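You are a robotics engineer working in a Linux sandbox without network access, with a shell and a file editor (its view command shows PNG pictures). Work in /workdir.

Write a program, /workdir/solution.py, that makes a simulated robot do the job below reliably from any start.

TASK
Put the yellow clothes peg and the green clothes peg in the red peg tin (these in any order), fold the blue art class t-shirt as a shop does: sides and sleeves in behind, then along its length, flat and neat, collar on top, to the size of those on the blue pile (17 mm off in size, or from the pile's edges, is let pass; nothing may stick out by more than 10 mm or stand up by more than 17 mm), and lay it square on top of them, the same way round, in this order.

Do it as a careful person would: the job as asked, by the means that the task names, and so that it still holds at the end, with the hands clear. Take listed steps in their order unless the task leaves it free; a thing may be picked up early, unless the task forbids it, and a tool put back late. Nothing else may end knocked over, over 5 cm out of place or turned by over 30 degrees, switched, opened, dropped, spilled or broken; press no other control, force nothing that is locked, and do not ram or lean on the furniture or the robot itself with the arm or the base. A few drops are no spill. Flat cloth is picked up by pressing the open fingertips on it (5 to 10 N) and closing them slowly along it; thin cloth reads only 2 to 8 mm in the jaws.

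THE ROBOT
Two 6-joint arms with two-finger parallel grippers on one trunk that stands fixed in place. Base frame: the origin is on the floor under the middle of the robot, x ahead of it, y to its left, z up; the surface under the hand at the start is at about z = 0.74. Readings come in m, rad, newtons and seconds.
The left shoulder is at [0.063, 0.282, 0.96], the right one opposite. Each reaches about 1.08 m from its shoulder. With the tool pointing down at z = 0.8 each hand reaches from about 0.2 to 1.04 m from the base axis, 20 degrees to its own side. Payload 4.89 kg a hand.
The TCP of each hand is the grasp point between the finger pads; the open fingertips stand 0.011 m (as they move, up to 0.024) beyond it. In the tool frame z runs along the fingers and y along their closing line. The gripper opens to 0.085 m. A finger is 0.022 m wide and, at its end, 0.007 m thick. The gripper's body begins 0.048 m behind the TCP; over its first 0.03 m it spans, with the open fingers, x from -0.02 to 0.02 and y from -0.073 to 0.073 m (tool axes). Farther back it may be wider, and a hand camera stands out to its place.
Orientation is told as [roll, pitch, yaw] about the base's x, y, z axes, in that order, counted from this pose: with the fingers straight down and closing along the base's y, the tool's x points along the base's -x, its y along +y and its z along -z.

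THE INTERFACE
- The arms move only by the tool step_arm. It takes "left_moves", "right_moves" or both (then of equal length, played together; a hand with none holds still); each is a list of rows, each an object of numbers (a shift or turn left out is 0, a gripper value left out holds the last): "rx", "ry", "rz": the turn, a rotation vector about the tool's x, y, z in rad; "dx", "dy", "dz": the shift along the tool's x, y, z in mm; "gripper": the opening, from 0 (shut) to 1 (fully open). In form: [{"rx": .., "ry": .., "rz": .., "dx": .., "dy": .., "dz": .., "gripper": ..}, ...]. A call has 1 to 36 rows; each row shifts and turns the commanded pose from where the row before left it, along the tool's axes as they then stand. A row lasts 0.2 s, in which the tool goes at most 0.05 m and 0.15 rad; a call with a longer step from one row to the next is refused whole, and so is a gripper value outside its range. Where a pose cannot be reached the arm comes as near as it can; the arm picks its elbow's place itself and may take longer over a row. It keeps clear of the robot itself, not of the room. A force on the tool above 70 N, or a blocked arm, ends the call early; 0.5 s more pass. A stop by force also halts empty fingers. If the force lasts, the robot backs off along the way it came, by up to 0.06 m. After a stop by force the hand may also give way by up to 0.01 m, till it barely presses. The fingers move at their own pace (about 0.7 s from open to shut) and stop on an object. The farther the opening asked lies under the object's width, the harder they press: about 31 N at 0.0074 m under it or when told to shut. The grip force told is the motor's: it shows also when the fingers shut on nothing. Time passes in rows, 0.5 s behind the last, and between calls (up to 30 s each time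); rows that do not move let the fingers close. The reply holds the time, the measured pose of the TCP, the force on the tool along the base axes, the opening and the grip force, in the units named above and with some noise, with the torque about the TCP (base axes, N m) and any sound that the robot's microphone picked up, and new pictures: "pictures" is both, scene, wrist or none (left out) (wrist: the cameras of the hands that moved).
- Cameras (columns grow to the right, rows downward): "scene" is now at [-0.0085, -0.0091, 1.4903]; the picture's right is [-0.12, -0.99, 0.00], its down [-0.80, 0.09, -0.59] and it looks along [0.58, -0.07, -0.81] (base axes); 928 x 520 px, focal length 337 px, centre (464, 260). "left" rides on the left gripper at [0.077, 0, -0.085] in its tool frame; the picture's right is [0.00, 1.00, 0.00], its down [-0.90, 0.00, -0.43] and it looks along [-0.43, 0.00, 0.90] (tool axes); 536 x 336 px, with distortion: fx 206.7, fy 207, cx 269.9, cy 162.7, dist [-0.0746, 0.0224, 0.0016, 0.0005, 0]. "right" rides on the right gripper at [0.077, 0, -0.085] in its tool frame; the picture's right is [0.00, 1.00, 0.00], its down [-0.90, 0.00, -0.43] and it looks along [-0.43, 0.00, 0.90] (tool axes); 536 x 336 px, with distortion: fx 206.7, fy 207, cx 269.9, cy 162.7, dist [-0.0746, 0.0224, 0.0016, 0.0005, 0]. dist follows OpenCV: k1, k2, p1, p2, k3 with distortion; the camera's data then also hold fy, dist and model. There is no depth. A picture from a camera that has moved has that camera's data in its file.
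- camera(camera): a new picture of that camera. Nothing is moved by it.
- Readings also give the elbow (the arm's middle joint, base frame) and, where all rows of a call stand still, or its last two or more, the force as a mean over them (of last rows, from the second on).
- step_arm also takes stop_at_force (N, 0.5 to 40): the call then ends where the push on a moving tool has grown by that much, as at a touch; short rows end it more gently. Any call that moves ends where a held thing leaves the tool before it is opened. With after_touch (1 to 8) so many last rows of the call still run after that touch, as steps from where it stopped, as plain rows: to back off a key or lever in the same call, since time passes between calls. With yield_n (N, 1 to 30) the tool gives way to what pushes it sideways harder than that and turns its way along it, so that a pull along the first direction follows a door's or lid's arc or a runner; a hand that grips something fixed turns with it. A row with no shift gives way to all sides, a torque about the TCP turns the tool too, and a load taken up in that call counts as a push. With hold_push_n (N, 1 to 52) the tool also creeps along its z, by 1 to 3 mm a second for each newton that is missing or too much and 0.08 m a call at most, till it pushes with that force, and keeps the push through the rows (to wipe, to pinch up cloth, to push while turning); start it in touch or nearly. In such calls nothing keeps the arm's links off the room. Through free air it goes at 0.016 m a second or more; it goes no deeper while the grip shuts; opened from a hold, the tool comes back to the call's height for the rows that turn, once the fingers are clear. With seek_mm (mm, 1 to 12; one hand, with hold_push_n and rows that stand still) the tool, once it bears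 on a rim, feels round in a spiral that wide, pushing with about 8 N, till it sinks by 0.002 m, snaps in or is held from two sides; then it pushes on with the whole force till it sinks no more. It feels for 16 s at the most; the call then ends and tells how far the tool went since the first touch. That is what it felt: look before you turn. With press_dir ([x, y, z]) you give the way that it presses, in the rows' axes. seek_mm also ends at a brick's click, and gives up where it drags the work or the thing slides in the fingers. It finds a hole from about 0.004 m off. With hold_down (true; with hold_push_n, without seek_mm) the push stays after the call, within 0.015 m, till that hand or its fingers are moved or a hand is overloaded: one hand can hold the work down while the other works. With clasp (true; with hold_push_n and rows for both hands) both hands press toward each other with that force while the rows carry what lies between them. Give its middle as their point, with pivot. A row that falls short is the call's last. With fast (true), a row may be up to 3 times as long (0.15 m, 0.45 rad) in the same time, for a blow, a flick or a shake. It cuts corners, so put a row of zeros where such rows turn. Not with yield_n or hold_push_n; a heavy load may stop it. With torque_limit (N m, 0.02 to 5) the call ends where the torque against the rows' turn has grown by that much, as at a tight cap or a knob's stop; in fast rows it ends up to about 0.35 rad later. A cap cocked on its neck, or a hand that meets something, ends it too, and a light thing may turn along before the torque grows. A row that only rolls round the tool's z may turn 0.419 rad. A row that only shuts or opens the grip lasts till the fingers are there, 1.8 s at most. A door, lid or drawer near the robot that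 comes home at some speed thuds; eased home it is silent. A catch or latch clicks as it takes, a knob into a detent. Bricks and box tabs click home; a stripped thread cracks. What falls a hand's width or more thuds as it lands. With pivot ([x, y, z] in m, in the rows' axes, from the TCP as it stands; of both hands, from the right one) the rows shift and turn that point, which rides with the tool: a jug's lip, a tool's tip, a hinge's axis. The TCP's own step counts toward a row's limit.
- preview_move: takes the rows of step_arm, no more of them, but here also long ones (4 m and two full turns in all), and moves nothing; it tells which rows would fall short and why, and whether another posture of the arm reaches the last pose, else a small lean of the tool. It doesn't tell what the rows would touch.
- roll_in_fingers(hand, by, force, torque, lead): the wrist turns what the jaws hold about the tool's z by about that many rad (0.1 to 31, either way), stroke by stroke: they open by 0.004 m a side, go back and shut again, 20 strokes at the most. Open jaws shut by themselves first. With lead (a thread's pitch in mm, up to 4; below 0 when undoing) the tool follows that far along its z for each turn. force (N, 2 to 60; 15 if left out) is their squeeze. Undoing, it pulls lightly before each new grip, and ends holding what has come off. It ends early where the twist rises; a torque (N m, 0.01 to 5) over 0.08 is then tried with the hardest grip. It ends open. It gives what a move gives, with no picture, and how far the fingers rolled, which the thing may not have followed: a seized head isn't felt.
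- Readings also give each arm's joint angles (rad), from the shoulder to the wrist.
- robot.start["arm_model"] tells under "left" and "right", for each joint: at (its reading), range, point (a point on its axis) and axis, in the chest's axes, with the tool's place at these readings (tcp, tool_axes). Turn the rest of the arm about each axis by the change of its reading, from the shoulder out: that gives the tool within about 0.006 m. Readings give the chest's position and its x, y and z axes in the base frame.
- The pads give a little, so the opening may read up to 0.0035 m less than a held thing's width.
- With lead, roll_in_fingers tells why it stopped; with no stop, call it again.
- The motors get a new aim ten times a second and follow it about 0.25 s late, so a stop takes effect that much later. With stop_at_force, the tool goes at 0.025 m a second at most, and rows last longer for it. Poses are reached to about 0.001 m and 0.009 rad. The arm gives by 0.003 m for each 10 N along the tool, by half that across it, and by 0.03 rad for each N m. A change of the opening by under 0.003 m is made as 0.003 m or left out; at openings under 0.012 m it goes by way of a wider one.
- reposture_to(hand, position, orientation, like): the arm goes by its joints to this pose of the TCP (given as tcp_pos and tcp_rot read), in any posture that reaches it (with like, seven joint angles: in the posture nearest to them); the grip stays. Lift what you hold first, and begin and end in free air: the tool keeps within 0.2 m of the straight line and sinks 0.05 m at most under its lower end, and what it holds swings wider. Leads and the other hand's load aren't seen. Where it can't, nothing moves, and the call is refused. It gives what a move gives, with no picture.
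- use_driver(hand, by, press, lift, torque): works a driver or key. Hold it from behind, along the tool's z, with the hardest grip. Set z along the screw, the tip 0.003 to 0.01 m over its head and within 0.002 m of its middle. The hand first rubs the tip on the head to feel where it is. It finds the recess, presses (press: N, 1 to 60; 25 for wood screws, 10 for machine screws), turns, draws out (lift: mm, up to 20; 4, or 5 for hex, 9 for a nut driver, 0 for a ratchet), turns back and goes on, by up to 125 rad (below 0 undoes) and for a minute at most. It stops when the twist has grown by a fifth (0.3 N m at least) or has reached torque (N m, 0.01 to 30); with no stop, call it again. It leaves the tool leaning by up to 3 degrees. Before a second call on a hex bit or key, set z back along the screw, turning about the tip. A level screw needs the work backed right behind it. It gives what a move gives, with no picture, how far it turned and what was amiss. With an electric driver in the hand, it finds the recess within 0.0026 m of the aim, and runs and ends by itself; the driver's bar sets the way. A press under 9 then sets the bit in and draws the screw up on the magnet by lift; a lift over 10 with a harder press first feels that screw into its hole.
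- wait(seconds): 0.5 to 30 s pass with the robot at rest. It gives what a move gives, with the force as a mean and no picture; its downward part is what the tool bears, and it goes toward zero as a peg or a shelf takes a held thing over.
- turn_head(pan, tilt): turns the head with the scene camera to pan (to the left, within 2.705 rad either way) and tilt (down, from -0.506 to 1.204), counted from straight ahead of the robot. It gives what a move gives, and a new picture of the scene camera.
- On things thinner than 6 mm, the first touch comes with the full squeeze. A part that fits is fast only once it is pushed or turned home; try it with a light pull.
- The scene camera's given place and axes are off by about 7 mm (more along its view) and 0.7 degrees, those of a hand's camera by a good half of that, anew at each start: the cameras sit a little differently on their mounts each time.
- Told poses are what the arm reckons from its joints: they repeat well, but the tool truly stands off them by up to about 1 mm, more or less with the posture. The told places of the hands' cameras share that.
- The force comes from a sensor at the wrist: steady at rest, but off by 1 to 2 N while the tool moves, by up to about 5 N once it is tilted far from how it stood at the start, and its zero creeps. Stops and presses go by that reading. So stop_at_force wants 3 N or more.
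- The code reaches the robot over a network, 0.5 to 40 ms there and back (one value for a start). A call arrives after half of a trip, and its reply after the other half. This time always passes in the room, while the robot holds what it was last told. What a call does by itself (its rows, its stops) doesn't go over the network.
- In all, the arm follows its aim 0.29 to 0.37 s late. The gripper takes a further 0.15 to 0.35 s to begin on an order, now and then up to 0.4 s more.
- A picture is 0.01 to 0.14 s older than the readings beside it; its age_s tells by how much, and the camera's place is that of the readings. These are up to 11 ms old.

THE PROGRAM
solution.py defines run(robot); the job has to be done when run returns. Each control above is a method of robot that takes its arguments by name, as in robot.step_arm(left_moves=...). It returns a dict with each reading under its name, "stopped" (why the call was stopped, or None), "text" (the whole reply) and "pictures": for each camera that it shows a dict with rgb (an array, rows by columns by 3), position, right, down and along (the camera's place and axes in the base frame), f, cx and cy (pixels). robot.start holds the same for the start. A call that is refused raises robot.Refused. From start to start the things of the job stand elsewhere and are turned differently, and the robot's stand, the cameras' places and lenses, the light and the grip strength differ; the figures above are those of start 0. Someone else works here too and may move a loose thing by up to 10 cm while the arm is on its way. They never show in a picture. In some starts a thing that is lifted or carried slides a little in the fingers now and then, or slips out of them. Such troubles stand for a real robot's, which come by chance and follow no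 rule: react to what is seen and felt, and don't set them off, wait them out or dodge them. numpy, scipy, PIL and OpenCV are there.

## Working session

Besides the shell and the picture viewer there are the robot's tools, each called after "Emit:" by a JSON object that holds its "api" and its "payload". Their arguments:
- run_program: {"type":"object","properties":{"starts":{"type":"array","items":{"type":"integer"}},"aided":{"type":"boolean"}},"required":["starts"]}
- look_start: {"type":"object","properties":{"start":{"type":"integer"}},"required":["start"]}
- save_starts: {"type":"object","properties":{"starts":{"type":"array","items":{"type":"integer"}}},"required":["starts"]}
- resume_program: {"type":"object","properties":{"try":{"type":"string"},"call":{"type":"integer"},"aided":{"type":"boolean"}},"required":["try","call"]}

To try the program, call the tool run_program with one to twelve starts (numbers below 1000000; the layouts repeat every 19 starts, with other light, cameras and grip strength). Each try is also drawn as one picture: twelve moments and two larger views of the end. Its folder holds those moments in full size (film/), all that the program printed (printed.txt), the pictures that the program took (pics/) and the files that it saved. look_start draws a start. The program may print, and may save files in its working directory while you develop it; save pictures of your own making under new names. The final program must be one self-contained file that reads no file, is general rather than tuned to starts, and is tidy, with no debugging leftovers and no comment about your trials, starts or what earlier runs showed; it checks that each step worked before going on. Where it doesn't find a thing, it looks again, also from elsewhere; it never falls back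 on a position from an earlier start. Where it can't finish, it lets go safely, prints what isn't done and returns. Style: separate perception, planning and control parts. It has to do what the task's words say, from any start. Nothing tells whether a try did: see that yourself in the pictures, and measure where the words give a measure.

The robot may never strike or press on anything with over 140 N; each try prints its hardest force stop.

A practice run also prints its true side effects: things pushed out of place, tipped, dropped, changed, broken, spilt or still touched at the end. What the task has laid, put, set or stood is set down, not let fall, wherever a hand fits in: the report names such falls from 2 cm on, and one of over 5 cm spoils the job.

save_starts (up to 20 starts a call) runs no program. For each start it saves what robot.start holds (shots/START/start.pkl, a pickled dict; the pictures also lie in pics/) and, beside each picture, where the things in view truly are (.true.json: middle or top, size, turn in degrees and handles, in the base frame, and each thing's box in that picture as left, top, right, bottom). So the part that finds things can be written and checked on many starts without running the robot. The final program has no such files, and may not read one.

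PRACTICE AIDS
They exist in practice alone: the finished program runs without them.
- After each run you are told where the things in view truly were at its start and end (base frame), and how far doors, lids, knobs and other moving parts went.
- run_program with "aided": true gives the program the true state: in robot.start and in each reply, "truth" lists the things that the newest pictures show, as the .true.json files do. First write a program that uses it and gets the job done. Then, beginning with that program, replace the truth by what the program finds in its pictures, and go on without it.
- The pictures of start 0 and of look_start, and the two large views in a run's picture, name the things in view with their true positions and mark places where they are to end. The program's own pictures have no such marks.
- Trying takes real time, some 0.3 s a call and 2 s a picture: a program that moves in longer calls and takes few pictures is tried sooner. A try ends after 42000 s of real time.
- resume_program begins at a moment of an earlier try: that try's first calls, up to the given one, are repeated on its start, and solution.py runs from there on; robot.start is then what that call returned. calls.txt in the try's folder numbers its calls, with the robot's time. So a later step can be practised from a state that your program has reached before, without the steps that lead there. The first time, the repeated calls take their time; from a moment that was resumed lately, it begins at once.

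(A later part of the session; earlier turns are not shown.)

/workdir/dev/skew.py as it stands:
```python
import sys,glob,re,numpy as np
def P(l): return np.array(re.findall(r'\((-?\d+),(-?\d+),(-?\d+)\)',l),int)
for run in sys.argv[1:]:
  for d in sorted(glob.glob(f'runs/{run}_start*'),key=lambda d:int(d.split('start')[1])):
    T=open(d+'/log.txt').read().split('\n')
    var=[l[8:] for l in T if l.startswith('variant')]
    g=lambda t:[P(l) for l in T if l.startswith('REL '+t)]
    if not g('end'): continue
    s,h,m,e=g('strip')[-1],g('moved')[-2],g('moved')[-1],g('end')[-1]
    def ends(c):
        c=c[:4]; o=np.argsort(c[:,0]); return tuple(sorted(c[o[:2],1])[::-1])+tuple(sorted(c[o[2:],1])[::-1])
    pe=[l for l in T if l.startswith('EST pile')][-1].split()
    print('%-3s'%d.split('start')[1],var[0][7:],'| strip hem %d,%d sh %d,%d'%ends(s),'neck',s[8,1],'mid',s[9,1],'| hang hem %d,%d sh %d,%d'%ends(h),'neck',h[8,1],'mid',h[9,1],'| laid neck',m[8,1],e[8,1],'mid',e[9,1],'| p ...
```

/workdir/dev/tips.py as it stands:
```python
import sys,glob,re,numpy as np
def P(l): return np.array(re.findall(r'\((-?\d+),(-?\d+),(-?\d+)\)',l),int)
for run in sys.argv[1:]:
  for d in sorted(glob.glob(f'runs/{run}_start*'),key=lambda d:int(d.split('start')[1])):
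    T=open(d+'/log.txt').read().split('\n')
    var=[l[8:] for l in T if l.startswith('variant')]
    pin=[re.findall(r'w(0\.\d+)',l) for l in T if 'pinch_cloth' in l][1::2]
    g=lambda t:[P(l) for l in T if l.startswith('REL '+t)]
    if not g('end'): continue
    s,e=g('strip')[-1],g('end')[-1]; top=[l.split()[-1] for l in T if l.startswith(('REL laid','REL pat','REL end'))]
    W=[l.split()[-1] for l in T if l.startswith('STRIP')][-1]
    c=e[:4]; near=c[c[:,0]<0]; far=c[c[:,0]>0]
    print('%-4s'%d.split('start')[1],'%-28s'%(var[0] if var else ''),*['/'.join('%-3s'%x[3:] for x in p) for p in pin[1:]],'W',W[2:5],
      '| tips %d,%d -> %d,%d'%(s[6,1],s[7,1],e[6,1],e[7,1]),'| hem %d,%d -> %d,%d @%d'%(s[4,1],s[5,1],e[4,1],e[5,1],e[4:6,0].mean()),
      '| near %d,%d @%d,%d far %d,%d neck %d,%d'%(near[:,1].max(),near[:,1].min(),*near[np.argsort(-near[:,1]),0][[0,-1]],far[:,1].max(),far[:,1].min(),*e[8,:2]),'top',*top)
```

Emit:
{"api": "run_program", "payload": {"starts": [1000,1001,1002,1003,1004,1005,1006,1007,1008,1009,1010,1011], "aided": true}}

```text
start 1000: the program ran to its end; ended at 312 s after 162 calls; force stops 0; side effects: none; picture: runs/022_start1000/film.png
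truly, at the start (base frame, m): yellow clothes peg middle [0.591, 0.358, 0.748], turned -179.0 degrees; peg tin top [0.71, -0.295, 0.744], turned -90.0 degrees; green clothes peg middle [0.629, 0.466, 0.748], turned -10.0 degrees; blue art class t-shirt middle [0.576, 0.111, 0.742], its own corners (two of the hem, then the upper outer ends) [[0.329, 0.253, 0.742], [0.363, -0.078, 0.743], [0.715, -0.128, 0.743], [0.663, 0.371, 0.744]], the middle of its top edge [0.778, 0.131, 0.742], 100% lying open; folded blue t-shirt middle [0.497, -0.233, 0.771], turned -100.0 degrees; folded blue t-shirt middle [0.507, -0.236, 0.75], turned -102.0 degrees; red peg tin middle [0.71, -0.295, 0.757], turned -90.0 degrees
truly, at the end (base frame, m): yellow clothes peg middle [0.7, -0.309, 0.752], turned 89.0 degrees; peg tin top [0.711, -0.295, 0.744], turned -90.0 degrees; green clothes peg middle [0.728, -0.296, 0.753], turned -92.0 degrees; blue art class t-shirt middle [0.488, -0.229, 0.795], its own corners (two of the hem, then the upper outer ends) [[0.593, -0.189, 0.788], [0.562, -0.233, 0.793], [0.551, -0.194, 0.796], [0.526, -0.29, 0.795]], the middle of its top edge [0.603, -0.257, 0.783], 28% lying open; red peg tin middle [0.711, -0.295, 0.757], turned -90.0 degrees; folded blue t-shirt middle [0.497, -0.233, 0.771], turned -100.0 degrees; folded blue t-shirt middle [0.507, -0.236, 0.75], turned -102.0 degrees
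Done: the pegs are in the tin and the t-shirt lies folded on the pile.

start 1001: the program ran to its end; ended at 338 s after 177 calls; force stops 0; side effects: none; picture: runs/022_start1001/film.png
truly, at the start (base frame, m): yellow clothes peg middle [0.618, 0.427, 0.748], turned -30.0 degrees; peg tin top [0.86, -0.245, 0.744], turned -90.0 degrees; green clothes peg middle [0.777, 0.455, 0.748], turned -95.0 degrees; blue art class t-shirt middle [0.767, 0.151, 0.742], its own corners (two of the hem, then the upper outer ends) [[0.526, 0.303, 0.742], [0.546, -0.029, 0.742], [0.897, -0.093, 0.743], [0.866, 0.41, 0.743]], the middle of its top edge [0.97, 0.164, 0.742], 100% lying open; folded blue t-shirt middle [0.618, -0.23, 0.771], turned -86.0 degrees; folded blue t-shirt middle [0.63, -0.224, 0.75], turned -89.0 degrees
truly, at the end (base frame, m): yellow clothes peg middle [0.848, -0.236, 0.752], turned 90.0 degrees; peg tin top [0.858, -0.245, 0.744], turned -91.0 degrees; green clothes peg middle [0.867, -0.237, 0.752], turned -90.0 degrees; blue art class t-shirt middle [0.602, -0.233, 0.795], its own corners (two of the hem, then the upper outer ends) [[0.684, -0.215, 0.792], [0.686, -0.239, 0.801], [0.653, -0.188, 0.793], [0.648, -0.281, 0.798]], the middle of its top edge [0.718, -0.238, 0.783], 27% lying open; folded blue t-shirt middle [0.618, -0.23, 0.771], turned -86.0 degrees; folded blue t-shirt middle [0.63, -0.224, 0.75], turned -89.0 degrees
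Done: the pegs are in the tin and the t-shirt lies folded on the pile.

start 1002: the program ran to its end; ended at 299 s after 150 calls; force stops 0; side effects: none; picture: runs/022_start1002/film.png
truly, at the start (base frame, m): yellow clothes peg middle [0.464, 0.34, 0.748], turned -134.0 degrees; peg tin top [0.76, -0.395, 0.744], turned -90.0 degrees; green clothes peg middle [0.573, 0.289, 0.748], turned -35.0 degrees; blue art class t-shirt middle [0.713, 0.001, 0.742], its own corners (two of the hem, then the upper outer ends) [[0.465, 0.142, 0.742], [0.501, -0.189, 0.742], [0.854, -0.238, 0.743], [0.8, 0.264, 0.743]], the middle of its top edge [0.915, 0.023, 0.742], 100% lying open; red peg tin middle [0.76, -0.395, 0.757], turned -90.0 degrees; folded blue t-shirt middle [0.541, -0.373, 0.771], turned -87.0 degrees; folded blue t-shirt middle [0.552, -0.367, 0.75], turned -89.0 degrees
truly, at the end (base frame, m): yellow clothes peg middle [0.752, -0.401, 0.752], turned 91.0 degrees; peg tin top [0.762, -0.395, 0.744], turned -89.0 degrees; green clothes peg middle [0.772, -0.399, 0.752], turned -89.0 degrees; blue art class t-shirt middle [0.527, -0.375, 0.794], its own corners (two of the hem, then the upper outer ends) [[0.613, -0.341, 0.791], [0.601, -0.379, 0.794], [0.586, -0.33, 0.791], [0.569, -0.413, 0.798]], the middle of its top edge [0.644, -0.371, 0.783], 29% lying open; folded blue t-shirt middle [0.541, -0.373, 0.771], turned -87.0 degrees; folded blue t-shirt middle [0.552, -0.367, 0.75], turned -89.0 degrees; red peg tin middle [0.762, -0.395, 0.757], turned -89.0 degrees
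Done: the pegs are in the tin and the t-shirt lies folded on the pile.

start 1003: the program ran to its end; ended at 302 s after 147 calls; force stops 0; side effects: none; picture: runs/022_start1003/film.png
truly, at the start (base frame, m): yellow clothes peg middle [0.452, 0.235, 0.748], turned -132.0 degrees; peg tin top [0.76, -0.445, 0.744], turned -90.0 degrees; green clothes peg middle [0.621, 0.254, 0.748], turned -119.0 degrees; blue art class t-shirt middle [0.656, -0.039, 0.742], its own corners (two of the hem, then the upper outer ends) [[0.408, 0.102, 0.742], [0.443, -0.229, 0.742], [0.797, -0.278, 0.743], [0.744, 0.224, 0.743]], the middle of its top edge [0.858, -0.018, 0.742], 100% lying open; folded blue t-shirt middle [0.549, -0.477, 0.771], turned -92.0 degrees; folded blue t-shirt middle [0.559, -0.476, 0.75], turned -95.0 degrees; red peg tin middle [0.76, -0.445, 0.757], turned -90.0 degrees
truly, at the end (base frame, m): yellow clothes peg middle [0.747, -0.448, 0.752], turned 91.0 degrees; peg tin top [0.76, -0.445, 0.744], turned -89.0 degrees; green clothes peg middle [0.775, -0.445, 0.753], turned 84.0 degrees; blue art class t-shirt middle [0.535, -0.475, 0.795], its own corners (two of the hem, then the upper outer ends) [[0.626, -0.427, 0.783], [0.625, -0.499, 0.787], [0.59, -0.432, 0.791], [0.598, -0.519, 0.805]], the middle of its top edge [0.65, -0.496, 0.783], 29% lying open; folded blue t-shirt middle [0.545, -0.477, 0.771], turned -92.0 degrees; folded blue t-shirt middle [0.555, -0.475, 0.75], turned -94.0 degrees; red peg tin middle [0.76, -0.445, 0.757], turned -89.0 degrees
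Done: the pegs are in the tin and the t-shirt lies folded on the pile.

start 1004: the program ran to its end; ended at 317 s after 162 calls; force stops 0; side effects: none; picture: runs/022_start1004/film.png
truly, at the start (base frame, m): yellow clothes peg middle [0.562, 0.35, 0.748], turned 58.0 degrees; green clothes peg middle [0.738, 0.412, 0.748], turned 3.0 degrees; blue art class t-shirt middle [0.756, 0.061, 0.742], its own corners (two of the hem, then the upper outer ends) [[0.508, 0.202, 0.742], [0.543, -0.129, 0.742], [0.897, -0.178, 0.743], [0.844, 0.324, 0.743]], the middle of its top edge [0.958, 0.082, 0.742], 100% lying open; folded blue t-shirt middle [0.643, -0.368, 0.771], turned -74.0 degrees; folded blue t-shirt middle [0.653, -0.356, 0.75], turned -77.0 degrees
truly, at the end (base frame, m): yellow clothes peg middle [0.852, -0.351, 0.752], turned -89.0 degrees; peg tin top [0.861, -0.345, 0.744], turned -90.0 degrees; green clothes peg middle [0.875, -0.346, 0.753], turned -96.0 degrees; blue art class t-shirt middle [0.631, -0.371, 0.794], its own corners (two of the hem, then the upper outer ends) [[0.696, -0.336, 0.795], [0.698, -0.357, 0.793], [0.674, -0.341, 0.792], [0.698, -0.397, 0.8]], the middle of its top edge [0.745, -0.346, 0.783], 29% lying open; folded blue t-shirt middle [0.643, -0.368, 0.771], turned -74.0 degrees; folded blue t-shirt middle [0.653, -0.356, 0.75], turned -77.0 degrees
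Done: the pegs are in the tin and the t-shirt lies folded on the pile.

start 1005: the program ran to its end; ended at 336 s after 177 calls; force stops 0; side effects: none; picture: runs/022_start1005/film.png
truly, at the start (base frame, m): yellow clothes peg middle [0.678, 0.374, 0.748], turned 95.0 degrees; peg tin top [0.86, -0.345, 0.744], turned -90.0 degrees; green clothes peg middle [0.841, 0.404, 0.748], turned -154.0 degrees; blue art class t-shirt middle [0.793, 0.045, 0.742], its own corners (two of the hem, then the upper outer ends) [[0.548, 0.19, 0.742], [0.577, -0.141, 0.742], [0.929, -0.197, 0.742], [0.885, 0.306, 0.743]], the middle of its top edge [0.995, 0.062, 0.742], 100% lying open; folded blue t-shirt middle [0.658, -0.315, 0.771], turned -86.0 degrees; folded blue t-shirt middle [0.67, -0.308, 0.75], turned -89.0 degrees; red peg tin middle [0.86, -0.345, 0.757], turned -90.0 degrees
truly, at the end (base frame, m): yellow clothes peg middle [0.846, -0.349, 0.752], turned -88.0 degrees; peg tin top [0.857, -0.345, 0.744], turned -90.0 degrees; green clothes peg middle [0.869, -0.347, 0.753], turned 91.0 degrees; blue art class t-shirt middle [0.646, -0.318, 0.794], its own corners (two of the hem, then the upper outer ends) [[0.724, -0.298, 0.792], [0.724, -0.31, 0.796], [0.721, -0.283, 0.796], [0.695, -0.355, 0.795]], the middle of its top edge [0.761, -0.318, 0.783], 28% lying open; folded blue t-shirt middle [0.658, -0.315, 0.771], turned -86.0 degrees; folded blue t-shirt middle [0.67, -0.308, 0.75], turned -89.0 degrees
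Done: the pegs are in the tin and the t-shirt lies folded on the pile.

start 1006: the program ran to its end; ended at 348 s after 177 calls; force stops 0; side effects: none; picture: runs/022_start1006/film.png
truly, at the start (base frame, m): yellow clothes peg middle [0.634, 0.398, 0.748], turned 44.0 degrees; peg tin top [0.86, -0.245, 0.744], turned -90.0 degrees; green clothes peg middle [0.744, 0.507, 0.748], turned 52.0 degrees; blue art class t-shirt middle [0.756, 0.161, 0.742], its own corners (two of the hem, then the upper outer ends) [[0.508, 0.302, 0.742], [0.543, -0.029, 0.742], [0.897, -0.078, 0.743], [0.844, 0.424, 0.743]], the middle of its top edge [0.958, 0.182, 0.742], 100% lying open; folded blue t-shirt middle [0.641, -0.238, 0.771], turned -105.0 degrees; folded blue t-shirt middle [0.65, -0.237, 0.75], turned -108.0 degrees; red peg tin middle [0.86, -0.245, 0.757], turned -90.0 degrees
truly, at the end (base frame, m): yellow clothes peg middle [0.847, -0.243, 0.752], turned 91.0 degrees; peg tin top [0.859, -0.245, 0.744], turned -90.0 degrees; green clothes peg middle [0.87, -0.242, 0.753], turned 88.0 degrees; blue art class t-shirt middle [0.628, -0.233, 0.794], its own corners (two of the hem, then the upper outer ends) [[0.704, -0.218, 0.79], [0.702, -0.259, 0.788], [0.694, -0.205, 0.793], [0.654, -0.297, 0.799]], the middle of its top edge [0.743, -0.268, 0.783], 29% lying open; folded blue t-shirt middle [0.638, -0.238, 0.771], turned -105.0 degrees; folded blue t-shirt middle [0.648, -0.237, 0.75], turned -108.0 degrees
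Done: the pegs are in the tin and the t-shirt lies folded on the pile.

start 1007: the program ran to its end; ended at 285 s after 147 calls; force stops 0; side effects: none; picture: runs/022_start1007/film.png
truly, at the start (base frame, m): yellow clothes peg middle [0.54, 0.363, 0.748], turned -123.0 degrees; peg tin top [0.71, -0.445, 0.744], turned -90.0 degrees; green clothes peg middle [0.496, 0.155, 0.748], turned 21.0 degrees; blue art class t-shirt middle [0.606, -0.039, 0.742], its own corners (two of the hem, then the upper outer ends) [[0.358, 0.102, 0.742], [0.393, -0.229, 0.742], [0.747, -0.278, 0.743], [0.694, 0.224, 0.743]], the middle of its top edge [0.808, -0.018, 0.742], 100% lying open; folded blue t-shirt middle [0.494, -0.389, 0.771], turned -82.0 degrees; folded blue t-shirt middle [0.506, -0.379, 0.75], turned -85.0 degrees; red peg tin middle [0.71, -0.445, 0.757], turned -90.0 degrees
truly, at the end (base frame, m): yellow clothes peg middle [0.731, -0.453, 0.756], turned 91.0 degrees; peg tin top [0.711, -0.445, 0.744], turned -90.0 degrees; green clothes peg middle [0.699, -0.447, 0.752], turned -89.0 degrees; blue art class t-shirt middle [0.485, -0.391, 0.794], its own corners (two of the hem, then the upper outer ends) [[0.568, -0.359, 0.791], [0.57, -0.391, 0.795], [0.545, -0.343, 0.796], [0.537, -0.437, 0.798]], the middle of its top edge [0.6, -0.379, 0.783], 29% lying open; folded blue t-shirt middle [0.494, -0.389, 0.771], turned -82.0 degrees; folded blue t-shirt middle [0.506, -0.379, 0.75], turned -85.0 degrees; red peg tin middle [0.711, -0.445, 0.757], turned -90.0 degrees
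Done: the pegs are in the tin and the t-shirt lies folded on the pile.

start 1008: the program ran to its end; ended at 301 s after 148 calls; force stops 0; side effects: none; picture: runs/022_start1008/film.png
truly, at the start (base frame, m): yellow clothes peg middle [0.49, 0.319, 0.748], turned -61.0 degrees; peg tin top [0.81, -0.445, 0.744], turned -90.0 degrees; green clothes peg middle [0.647, 0.219, 0.748], turned 124.0 degrees; blue art class t-shirt middle [0.706, -0.039, 0.742], its own corners (two of the hem, then the upper outer ends) [[0.458, 0.102, 0.742], [0.493, -0.229, 0.742], [0.847, -0.278, 0.743], [0.794, 0.224, 0.743]], the middle of its top edge [0.908, -0.018, 0.742], 100% lying open; folded blue t-shirt middle [0.584, -0.368, 0.771], turned -95.0 degrees; folded blue t-shirt middle [0.594, -0.371, 0.75], turned -98.0 degrees; red peg tin middle [0.81, -0.445, 0.757], turned -90.0 degrees
truly, at the end (base frame, m): yellow clothes peg middle [0.8, -0.446, 0.752], turned 90.0 degrees; peg tin top [0.809, -0.445, 0.744], turned -89.0 degrees; green clothes peg middle [0.818, -0.448, 0.752], turned -90.0 degrees; blue art class t-shirt middle [0.573, -0.372, 0.793], its own corners (two of the hem, then the upper outer ends) [[0.676, -0.328, 0.786], [0.662, -0.404, 0.791], [0.639, -0.334, 0.79], [0.611, -0.436, 0.801]], the middle of its top edge [0.685, -0.397, 0.783], 29% lying open; folded blue t-shirt middle [0.584, -0.368, 0.771], turned -95.0 degrees; folded blue t-shirt middle [0.594, -0.371, 0.75], turned -98.0 degrees; red peg tin middle [0.809, -0.445, 0.757], turned -89.0 degrees
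Done: the pegs are in the tin and the t-shirt lies folded on the pile.

start 1009: the program ran to its end; ended at 339 s after 178 calls; force stops 0; side effects: none; picture: runs/022_start1009/film.png
truly, at the start (base frame, m): yellow clothes peg middle [0.624, 0.39, 0.748], turned -131.0 degrees; peg tin top [0.81, -0.345, 0.744], turned -90.0 degrees; green clothes peg middle [0.783, 0.415, 0.748], turned -69.0 degrees; blue art class t-shirt middle [0.732, 0.047, 0.742], its own corners (two of the hem, then the upper outer ends) [[0.48, 0.18, 0.742], [0.526, -0.15, 0.742], [0.88, -0.187, 0.743], [0.811, 0.313, 0.743]], the middle of its top edge [0.933, 0.075, 0.742], 100% lying open; folded blue t-shirt middle [0.611, -0.296, 0.771], turned -80.0 degrees; folded blue t-shirt middle [0.622, -0.284, 0.75], turned -83.0 degrees; red peg tin middle [0.81, -0.345, 0.757], turned -90.0 degrees
truly, at the end (base frame, m): yellow clothes peg middle [0.801, -0.35, 0.752], turned 89.0 degrees; peg tin top [0.811, -0.346, 0.744], turned -89.0 degrees; green clothes peg middle [0.82, -0.353, 0.752], turned -90.0 degrees; blue art class t-shirt middle [0.598, -0.303, 0.793], its own corners (two of the hem, then the upper outer ends) [[0.678, -0.267, 0.795], [0.688, -0.316, 0.788], [0.644, -0.242, 0.793], [0.651, -0.345, 0.795]], the middle of its top edge [0.716, -0.285, 0.783], 29% lying open; folded blue t-shirt middle [0.608, -0.298, 0.771], turned -80.0 degrees; folded blue t-shirt middle [0.619, -0.285, 0.75], turned -83.0 degrees; red peg tin middle [0.811, -0.346, 0.757], turned -89.0 degrees
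Done: the pegs are in the tin and the t-shirt lies folded on the pile.

start 1010: the program ran to its end; ended at 324 s after 163 calls; force stops 0; side effects: none; picture: runs/022_start1010/film.png
truly, at the start (base frame, m): yellow clothes peg middle [0.534, 0.413, 0.748], turned -97.0 degrees; peg tin top [0.86, -0.295, 0.744], turned -90.0 degrees; green clothes peg middle [0.816, 0.453, 0.748], turned 172.0 degrees; blue art class t-shirt middle [0.784, 0.099, 0.742], its own corners (two of the hem, then the upper outer ends) [[0.539, 0.244, 0.742], [0.568, -0.087, 0.742], [0.92, -0.143, 0.743], [0.876, 0.36, 0.743]], the middle of its top edge [0.986, 0.116, 0.742], 100% lying open; folded blue t-shirt middle [0.627, -0.307, 0.771], turned -93.0 degrees; folded blue t-shirt middle [0.637, -0.306, 0.75], turned -95.0 degrees; red peg tin middle [0.86, -0.295, 0.757], turned -90.0 degrees
truly, at the end (base frame, m): yellow clothes peg middle [0.847, -0.302, 0.752], turned 91.0 degrees; peg tin top [0.859, -0.295, 0.744], turned -89.0 degrees; green clothes peg middle [0.872, -0.292, 0.753], turned 88.0 degrees; blue art class t-shirt middle [0.616, -0.309, 0.795], its own corners (two of the hem, then the upper outer ends) [[0.694, -0.294, 0.793], [0.705, -0.344, 0.789], [0.681, -0.27, 0.796], [0.66, -0.363, 0.807]], the middle of its top edge [0.731, -0.321, 0.783], 28% lying open; folded blue t-shirt middle [0.627, -0.307, 0.771], turned -93.0 degrees; folded blue t-shirt middle [0.637, -0.306, 0.75], turned -95.0 degrees
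Done: the pegs are in the tin and the t-shirt lies folded on the pile.

start 1011: the program ran to its end; ended at 318 s after 163 calls; force stops 0; side effects: none; picture: runs/022_start1011/film.png
truly, at the start (base frame, m): yellow clothes peg middle [0.643, 0.248, 0.748], turned 174.0 degrees; peg tin top [0.86, -0.395, 0.744], turned -90.0 degrees; green clothes peg middle [0.752, 0.34, 0.748], turned -152.0 degrees; blue art class t-shirt middle [0.756, 0.011, 0.742], its own corners (two of the hem, then the upper outer ends) [[0.508, 0.152, 0.742], [0.543, -0.179, 0.742], [0.897, -0.228, 0.743], [0.844, 0.274, 0.743]], the middle of its top edge [0.958, 0.032, 0.742], 100% lying open; folded blue t-shirt middle [0.622, -0.405, 0.771], turned -93.0 degrees; folded blue t-shirt middle [0.632, -0.405, 0.75], turned -96.0 degrees; red peg tin middle [0.86, -0.395, 0.757], turned -90.0 degrees
truly, at the end (base frame, m): yellow clothes peg middle [0.848, -0.398, 0.752], turned 91.0 degrees; peg tin top [0.857, -0.396, 0.744], turned -90.0 degrees; green clothes peg middle [0.873, -0.398, 0.753], turned 87.0 degrees; blue art class t-shirt middle [0.61, -0.401, 0.795], its own corners (two of the hem, then the upper outer ends) [[0.709, -0.365, 0.786], [0.685, -0.398, 0.791], [0.674, -0.353, 0.795], [0.647, -0.442, 0.799]], the middle of its top edge [0.726, -0.407, 0.783], 28% lying open; folded blue t-shirt middle [0.622, -0.405, 0.771], turned -93.0 degrees; folded blue t-shirt middle [0.632, -0.405, 0.75], turned -96.0 degrees; red peg tin middle [0.857, -0.396, 0.757], turned -90.0 degrees
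Done: the pegs are in the tin and the t-shirt lies folded on the pile.
```

```bash
cd /workdir && python dev/tips.py 022; for d in runs/022_start*; do echo $d | sed 's/.*start//' | tr '\n' ' '; grep "^REL laid" $d/log.txt | sed 's/REL laid corners//; s/own.*neck/neck/' ; done; python dev/rep2.py 022 laid; cp view/a.png view/b.png; python dev/rep2.py 022 end
```

```text
1000 PUSH=(0.09, 0.003, 0, (0.075, 0.01)) 08 /063 W 178 | tips 64,-52 -> 47,-51 | hem 27,-25 -> 60,11 @75 | near 78,-88 @-108,-103 far 92,-82 neck 108,-5 top 33 33 33
1001 PUSH=(0.09, 0.003, 0, (0.075, 0.01)) 072/063 W 178 | tips 63,-56 -> 39,-52 | hem 24,-29 -> 10,-13 @66 | near 81,-87 @-113,-114 far 84,-88 neck 99,-14 top 34 34 33
1002 PUSH=(0.09, 0.003, 0, (0.075, 0.01)) 068/072 W 179 | tips 66,-38 -> 40,-41 | hem 25,-20 -> 28,-9 @66 | near 77,-90 @-119,-112 far 85,-98 neck 102,-3 top 32 32 32
1003 PUSH=(0.09, 0.003, 0, (0.075, 0.01)) 073/076 W 171 | tips 72,-38 -> 46,-40 | hem 19,-25 -> 52,-19 @79 | near 82,-84 @-107,-105 far 81,-100 neck 105,-15 top 34 34 34
1004 PUSH=(0.084, 0.004, 0, (0.075, 0.01)) 065/047 W 176 | tips 67,-45 -> 17,-43 | hem 28,-22 -> 16,-4 @57 | near 81,-79 @-112,-118 far 90,-95 neck 104,-6 top 34 34 33
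1005 PUSH=(0.084, 0.004, 0, (0.075, 0.01)) 07 /062 W 174 | tips 70,-41 -> 27,-42 | hem 21,-16 -> 12,0 @66 | near 86,-86 @-108,-110 far 88,-97 neck 102,-10 top 31 31 31
1006 PUSH=(0.084, 0.004, 0, (0.075, 0.01)) 08 /068 W 178 | tips 63,-41 -> 46,-52 | hem 27,-21 -> 36,-3 @62 | near 77,-87 @-115,-109 far 94,-87 neck 109,-1 top 31 31 31
1007 PUSH=(0.084, 0.004, 0, (0.075, 0.01)) 064/059 W 180 | tips 63,-62 -> 38,-53 | hem 26,-36 -> 19,-12 @75 | near 88,-78 @-108,-109 far 92,-90 neck 106,-4 top 33 33 32
1008 PUSH=(0.097, -0.003, 20, (0.075, 0.01)) 068/072 W 172 | tips 72,-56 -> 38,-65 | hem 26,-28 -> 47,-29 @84 | near 77,-79 @-109,-114 far 76,-94 neck 103,-20 top 30 30 28
1009 PUSH=(0.097, -0.003, 20, (0.075, 0.01)) 072/06  W 175 | tips 70,-42 -> 48,-53 | hem 29,-20 -> 18,-31 @74 | near 88,-81 @-103,-114 far 91,-96 neck 108,-5 top 28 29 28
1010 PUSH=(0.097, -0.003, 20, (0.075, 0.01)) 065/061 W 175 | tips 68,-41 -> 39,-54 | hem 24,-29 -> 16,-32 @72 | near 76,-81 @-114,-109 far 91,-91 neck 104,-8 top 33 33 32
1011 PUSH=(0.097, -0.003, 20, (0.075, 0.01)) 067/067 W 173 | tips 72,-38 -> 54,-35 | hem 24,-16 -> 44,10 @73 | near 80,-82 @-114,-110 far 99,-94 neck 103,3 top 35 35 35
1000  (-103,-87,15) (111,-83,9) (95,91,4) (-108,78,16) neck (107,-6,1) mid (-9,2,13) top 33
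1001  (-113,81,13) (-113,-87,15) (100,-87,11) (94,84,7) neck (99,-14,1) mid (-16,-1,13) top 34
1002  (-119,78,15) (-112,-90,11) (98,-100,8) (97,86,13) neck (102,-2,1) mid (-14,-1,12) top 32
1003  (-104,-84,8) (100,-99,10) (102,83,16) (-107,82,15) neck (105,-13,1) mid (-10,2,13) top 34
1004  (-112,81,13) (-118,-79,8) (100,-97,7) (99,90,15) neck (104,-6,1) mid (-12,0,13) top 34
1005  (-108,86,23) (-109,-85,8) (88,-116,-1) (97,87,8) neck (102,-10,1) mid (-12,-2,12) top 31
1006  (-109,-87,8) (105,-99,7) (95,92,2) (-114,78,14) neck (107,-3,1) mid (-10,1,13) top 31
1007  (-108,88,17) (-109,-78,18) (104,-92,16) (95,91,3) neck (106,-6,1) mid (-9,0,13) top 33
1008  (-114,-79,17) (98,-95,10) (97,76,16) (-109,77,13) neck (103,-20,1) mid (-10,-3,12) top 30
1009  (-103,88,23) (-114,-81,7) (103,-97,7) (99,91,8) neck (108,-5,1) mid (-9,-3,11) top 28
1010  (-114,76,16) (-110,-80,17) (103,-90,9) (93,91,6) neck (103,-7,1) mid (-10,-2,13) top 33
1011  (-114,80,11) (-110,-82,10) (99,-94,4) (87,98,1) neck (104,2,1) mid (-12,3,13) top 35
```

View /workdir/view/b.png

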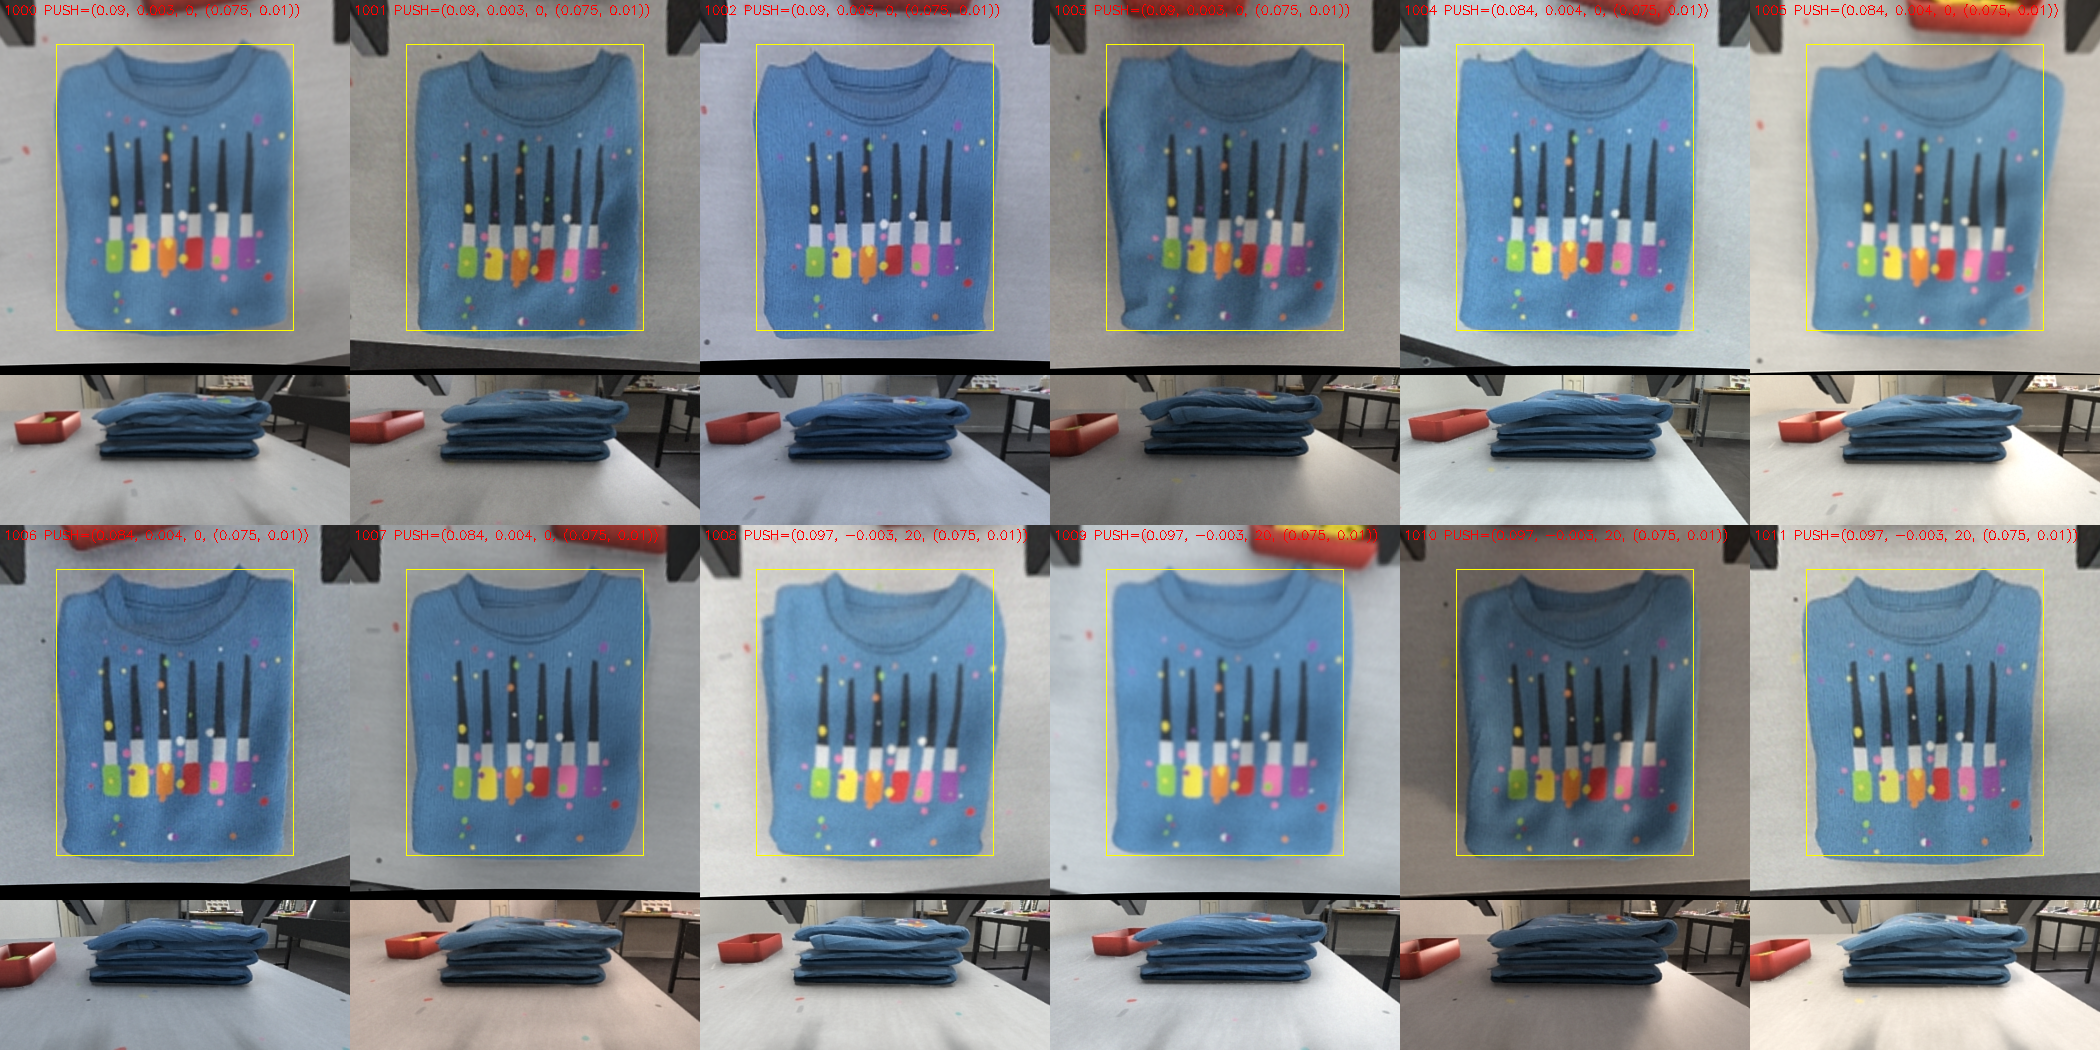

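View /workdir/view/a.png

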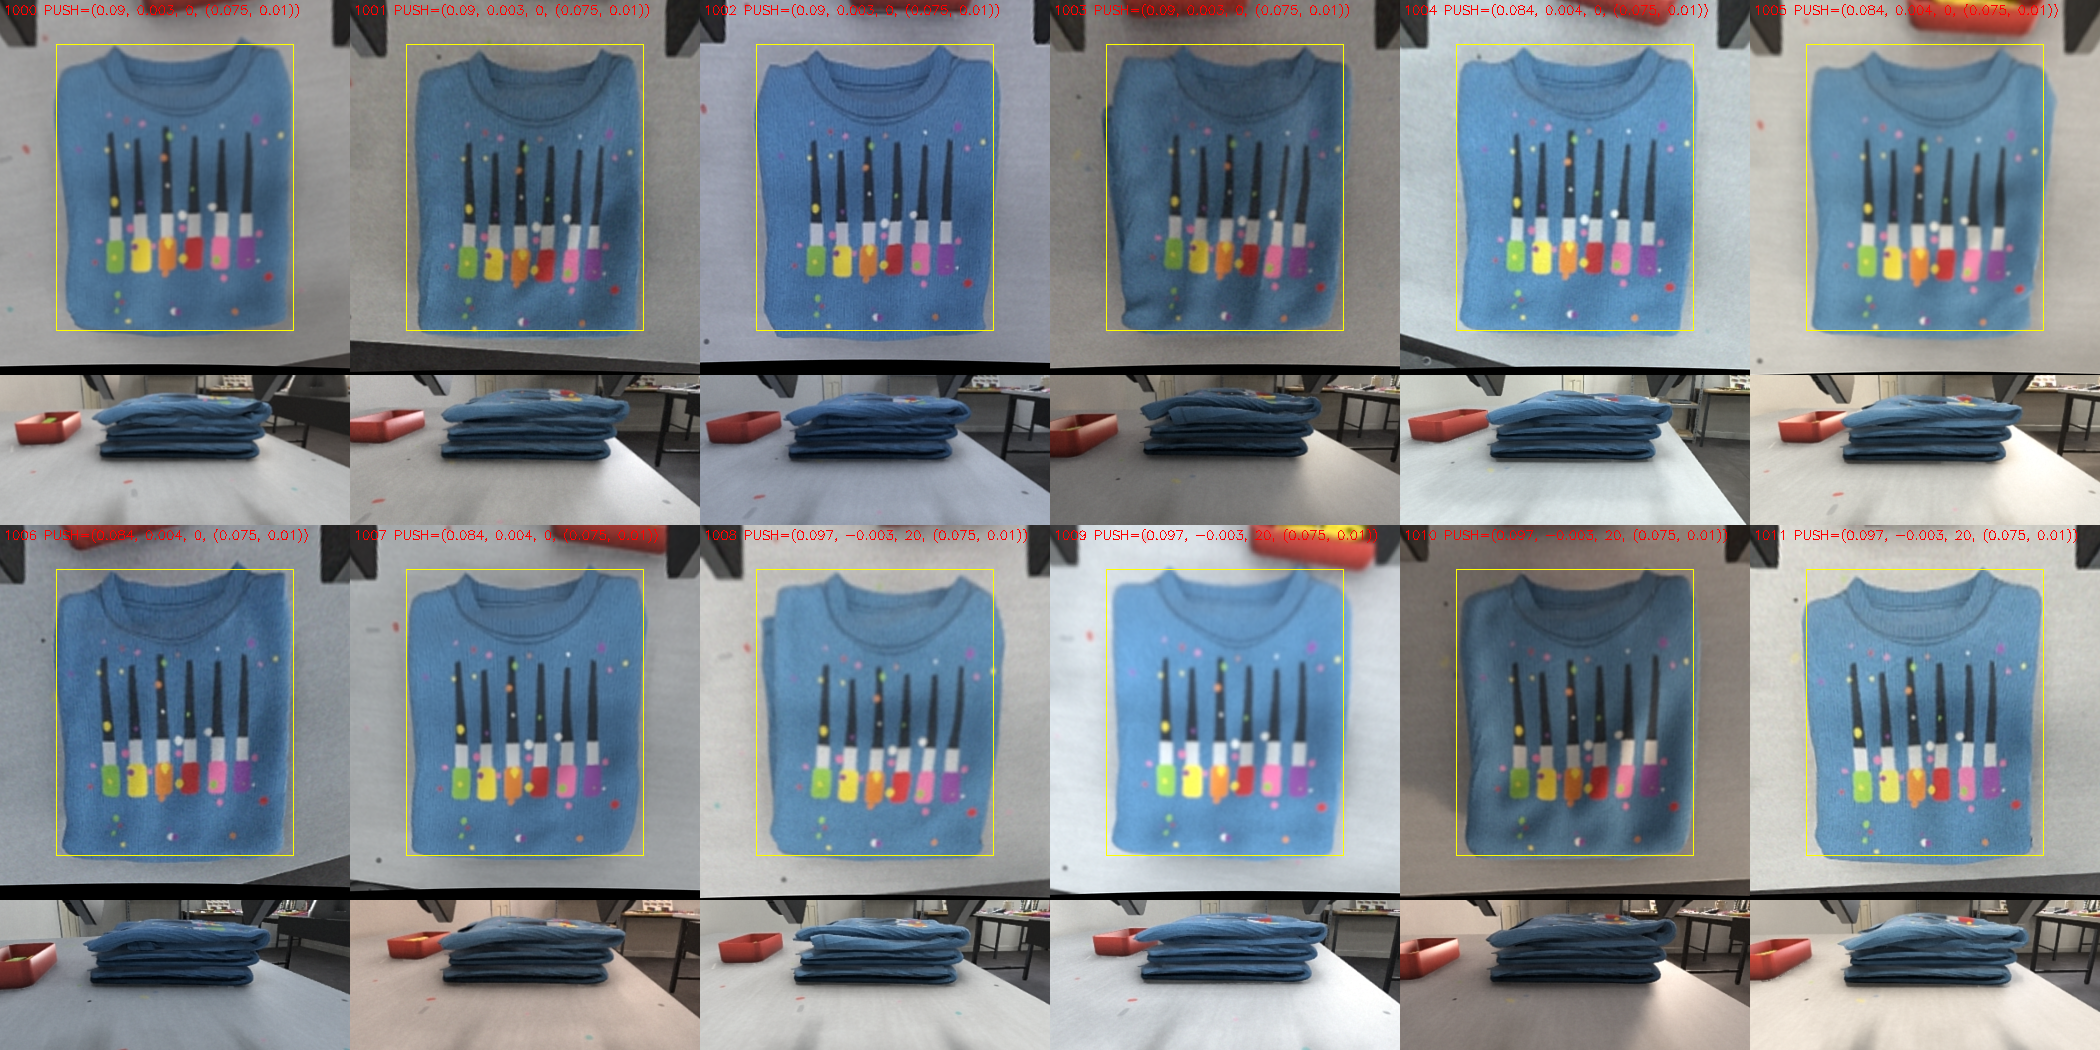

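```bash
cd /workdir && python dev/skew.py 022 | sed 's/, 0.00[34], 0, (0.075, 0.01))//; s/, -0.003, 20, (0.075, 0.01))//'; for s in 1003 1008; do grep -n -A2 "^REL laid" runs/022_start$s/log.txt | cut -c1-120; done; grep "^  #1[23][0-9]\|^  #14" runs/022_start1003/log.txt | cut -c1-190; cat dev/viz.py | head -40
```

```text
1000 .09 | strip hem 91,-94 sh 85,-73 neck -10 mid 0 | hang hem 71,-79 sh 83,-71 neck -7 mid 3 | laid neck -6 -5 mid 2 | pile -0.3 1.5 0.6
1001 .09 | strip hem 92,-96 sh 85,-74 neck -9 mid 0 | hang hem 24,-85 sh 72,-57 neck -11 mid 0 | laid neck -15 -14 mid -1 | pile 0.4 0.7 -0.0
1002 .09 | strip hem 90,-89 sh 89,-86 neck 0 mid 0 | hang hem 77,-81 sh 81,-66 neck 14 mid 5 | laid neck 0 -3 mid -1 | pile -0.1 0.9 1.0
1003 .09 | strip hem 90,-83 sh 88,-81 neck -1 mid 1 | hang hem 80,-71 sh 74,-70 neck -4 mid 4 | laid neck -11 -15 mid 1 | pile 1.2 -0.6 0.4
1004 .084 | strip hem 93,-93 sh 91,-84 neck 1 mid 1 | hang hem 86,-33 sh 57,-87 neck -11 mid -1 | laid neck -6 -6 mid 0 | pile 1.1 -0.7 -0.2
1005 .084 | strip hem 86,-84 sh 87,-81 neck 0 mid 0 | hang hem 32,-80 sh 70,-87 neck -3 mid 0 | laid neck -9 -10 mid -2 | pile -1.0 1.8 -0.2
1006 .084 | strip hem 90,-92 sh 82,-85 neck -6 mid -1 | hang hem 33,-83 sh 80,-54 neck 3 mid 3 | laid neck -2 -1 mid 2 | pile 0.2 1.8 0.4
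1007 .084 | strip hem 89,-98 sh 84,-57 neck -8 mid -1 | hang hem 74,-68 sh 79,-72 neck 0 mid 0 | laid neck -8 -4 mid 0 | pile 0.4 2.0 -0.4
1008 .097 | strip hem 91,-97 sh 82,-59 neck -12 mid 1 | hang hem 73,-54 sh 83,-61 neck -4 mid 2 | laid neck -20 -20 mid -4 | pile -0.7 -0.7 0.2
1009 .097 | strip hem 93,-90 sh 89,-87 neck 0 mid 1 | hang hem 80,-76 sh 67,-85 neck -11 mid -2 | laid neck -10 -5 mid -3 | pile 0.7 0.0 0.2
1010 .097 | strip hem 90,-99 sh 88,-55 neck -8 mid 0 | hang hem 39,-75 sh 83,-63 neck -4 mid 1 | laid neck -9 -8 mid -2 | pile 0.7 0.0 0.8
1011 .097 | strip hem 89,-86 sh 89,-80 neck 0 mid 0 | hang hem 73,-78 sh 77,-75 neck 2 mid 1 | laid neck 2 3 mid 3 | pile 0.4 1.1 -0.4
114:REL laid corners (-104,-84,8) (100,-99,10) (102,83,16) (-107,82,15) own (79,52,1) (81,-18,5) (43,47,9) (56,-38,24) n
115-  #133 t=259.2 real=1434 inspect/move 4 l [0.5563, -0.1766, 0.9808] F[-0.8, -1.3, -2.8] w0.0851 
116-  #134 t=263.1 real=1436 pat_flat/travel 16 l [0.5525, 0.5498, 1.0291] F[0.9, -1.4, -0.7] w0.0851 r [0.6293, -0.3387
114:REL laid corners (-114,-79,17) (98,-95,10) (97,76,16) (-109,77,13) own (89,47,4) (81,-28,8) (51,38,8) (32,-64,22) ne
115-  #133 t=258.8 real=1348 inspect/move 4 l [0.6091, -0.0708, 0.9815] F[1.5, -0.8, 0.2] w0.0853 
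116-  #134 t=262.3 real=1350 pat_flat/travel 14 l [0.549, 0.5504, 1.0288] F[-0.8, -0.2, 0.2] w0.0853 r [0.6696, -0.2355,
  #120 t=222.2 real=1037 move_cloth/move 11 l [0.658, 0.1504, 1.0326] F[3.7, 0.4, -4.6] w0.0064 r [0.7414, 0.083, 1.0362] F[-0.3, 0.3, 0.6] w0.0067 
  #121 t=226.6 real=1143 move_cloth/move 17 l [0.668, -0.4276, 1.0391] F[1.1, -0.5, -5.0] w0.0059 r [0.6675, -0.5345, 1.0381] F[0.3, 0.7, 0.2] w0.0064 
  #122 t=231.1 real=1258 move_cloth/move 19 l [0.4509, -0.4268, 0.822] F[2.0, -0.9, -0.8] w0.0045 r [0.4485, -0.5208, 0.8201] F[0.4, 0.1, 2.6] w0.0064 
  #123 t=233.7 real=1293 fold_onto_pile/move 10 l [0.4295, -0.4275, 0.926] F[0.5, -0.7, -1.9] w0.0277 r [0.4272, -0.5206, 0.9278] F[0.3, -0.3, 0.7] w0.0283 
  #124 t=239.7 real=1297 pat_flat/travel 22 l [0.5534, 0.5489, 1.0333] F[0.7, -0.5, -1.2] w0.0277 r [0.6014, -0.4197, 0.9153] F[-0.3, -0.9, 0.7] w0.0283 
  #125 t=248.3 real=1426 pat_flat/move 35 r [0.5992, -0.5385, 0.8545] F[0.2, -0.1, 0.5] w0.0283 
  #126 t=249.3 real=1427 travel/move 1 r [0.5992, -0.5386, 0.8803] F[0.8, 0.0, 0.7] w0.0283 
  #127 t=254.0 real=1430 inspect/travel 16 l [0.5542, -0.1763, 0.9802] F[-1.4, -0.9, -2.4] w0.0851 r [0.5452, -0.4766, 0.971] F[0.4, -0.7, 0.2] w0.0848 
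  #128 t=255.5 real=1431 inspect/move 4 l [0.5515, -0.2772, 0.8375] F[-1.2, -1.3, -2.2] w0.0851 
  #133 t=259.2 real=1434 inspect/move 4 l [0.5563, -0.1766, 0.9808] F[-0.8, -1.3, -2.8] w0.0851 
  #134 t=263.1 real=1436 pat_flat/travel 16 l [0.5525, 0.5498, 1.0291] F[0.9, -1.4, -0.7] w0.0851 r [0.6293, -0.3387, 0.9248] F[0.2, -0.6, 0.6] w0.0353 
  #135 t=270.9 real=1463 pat_flat/move 36 r [0.5924, -0.4875, 0.8652] F[0.3, 0.1, 0.9] w0.0353 
  #136 t=277.8 real=1487 pat_flat/move 31 r [0.5565, -0.6032, 0.8653] F[0.0, -0.4, 0.6] w0.0353 
  #137 t=286.6 real=1561 pat_flat/move 36 r [0.5982, -0.5397, 0.8175] F[0.3, -0.6, 1.6] w0.0305 
  #138 t=287.8 real=1576 pat_flat/move 2 r [0.598, -0.5383, 0.8546] F[0.0, -0.7, 0.7] w0.0305 
  #139 t=288.7 real=1577 travel/move 1 r [0.5985, -0.5385, 0.8797] F[0.1, 0.0, 0.1] w0.0305 
  #140 t=293.4 real=1580 inspect/travel 16 l [0.5548, -0.1768, 0.9819] F[-1.2, -1.4, -2.8] w0.0851 r [0.5459, -0.4766, 0.9726] F[0.1, -0.2, 1.0] w0.0851 
  #141 t=294.9 real=1582 inspect/move 4 l [0.551, -0.2774, 0.8375] F[-0.6, -1.2, -2.3] w0.0851 
  #146 t=298.5 real=1585 inspect/move 4 l [0.5553, -0.1772, 0.9813] F[-1.0, -2.0, -2.9] w0.0851 
  #147 t=302.4 real=1588 _run_code/travel 16 l [0.5477, 0.5494, 1.0322] F[0.7, -0.9, -0.5] w0.0851 r [0.5495, -0.5505, 1.0299] F[0.2, -0.2, 1.0] w0.0851 
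import json, cv2, numpy as np
def load(path):
    d=json.load(open(path.replace('.png','.json')))
    d={k:(np.array(v) if isinstance(v,list) else v) for k,v in d.items()}
    d['rgb']=cv2.imread(path)[:,:,::-1]
    return d
def project(c,P):
    q=P-c['position']
    z=q@c['along']; x=q@c['right']/z; y=q@c['down']/z
    if 'dist' in c:
        k1,k2,p1,p2,k3=c['dist']; r2=x*x+y*y; k=1+k1*r2+k2*r2*r2+k3*r2**3
        x,y=x*k+2*p1*x*y+p2*(r2+2*x*x), y*k+p1*(r2+2*y*y)+2*p2*x*y
    u=c['f']*x+c['cx']; v=c.get('fy',c['f'])*y+c['cy']
    u=np.where(z>0.01,u,-9); return u,v
def top(c,origin,yaw,a0,a1,b0,b1,z,res=0.001,grid=0.05):
    """image up = +a, image left = +b"""
    a=np.arange(a1,a0,-res); b=np.arange(b1,b0,-res)
    B,A=np.meshgrid(b,a)
    u=np.array([np.cos(yaw),np.sin(yaw)]); v=np.array([-u[1],u[0]])
    P=np.dstack([origin[0]+A*u[0]+B*v[0],origin[1]+A*u[1]+B*v[1],np.full_like(A,z)])
    U,Vv=project(c,P)
    im=cv2.remap(np.ascontiguousarray(c['rgb'][:,:,::-1]),U.astype(np.float32),Vv.astype(np.float32),cv2.INTER_CUBIC)
    if grid:
        ov=im.copy()
        for g in np.arange(np.ceil(a0/grid),a1/grid)*grid:
            y=int(round((a1-g)/res)); cv2.line(ov,(0,y),(im.shape[1],y),(0,255,255),1); cv2.putText(im,'%d'%round(g*1000),(2,y-2),0,0.4,(0,0,255),1); cv2.putText(ov,'%d'%round(g*1000),(2,y-2),0,0.4,(0,0,255),1)
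        for g in np.arange(np.ceil(b0/grid),b1/grid)*grid:
            x=int(round((b1-g)/res)); cv2.line(ov,(x,0),(x,im.shape[0]),(0,255,255),1); cv2.putText(im,'%d'%round(g*1000),(x+2,12),0,0.4,(0,0,255),1); cv2.putText(ov,'%d'%round(g*1000),(x+2,12),0,0.4,(0,0,255),1)
        im=cv2.addWeighted(im,0.75,ov,0.25,0)
    return im
```

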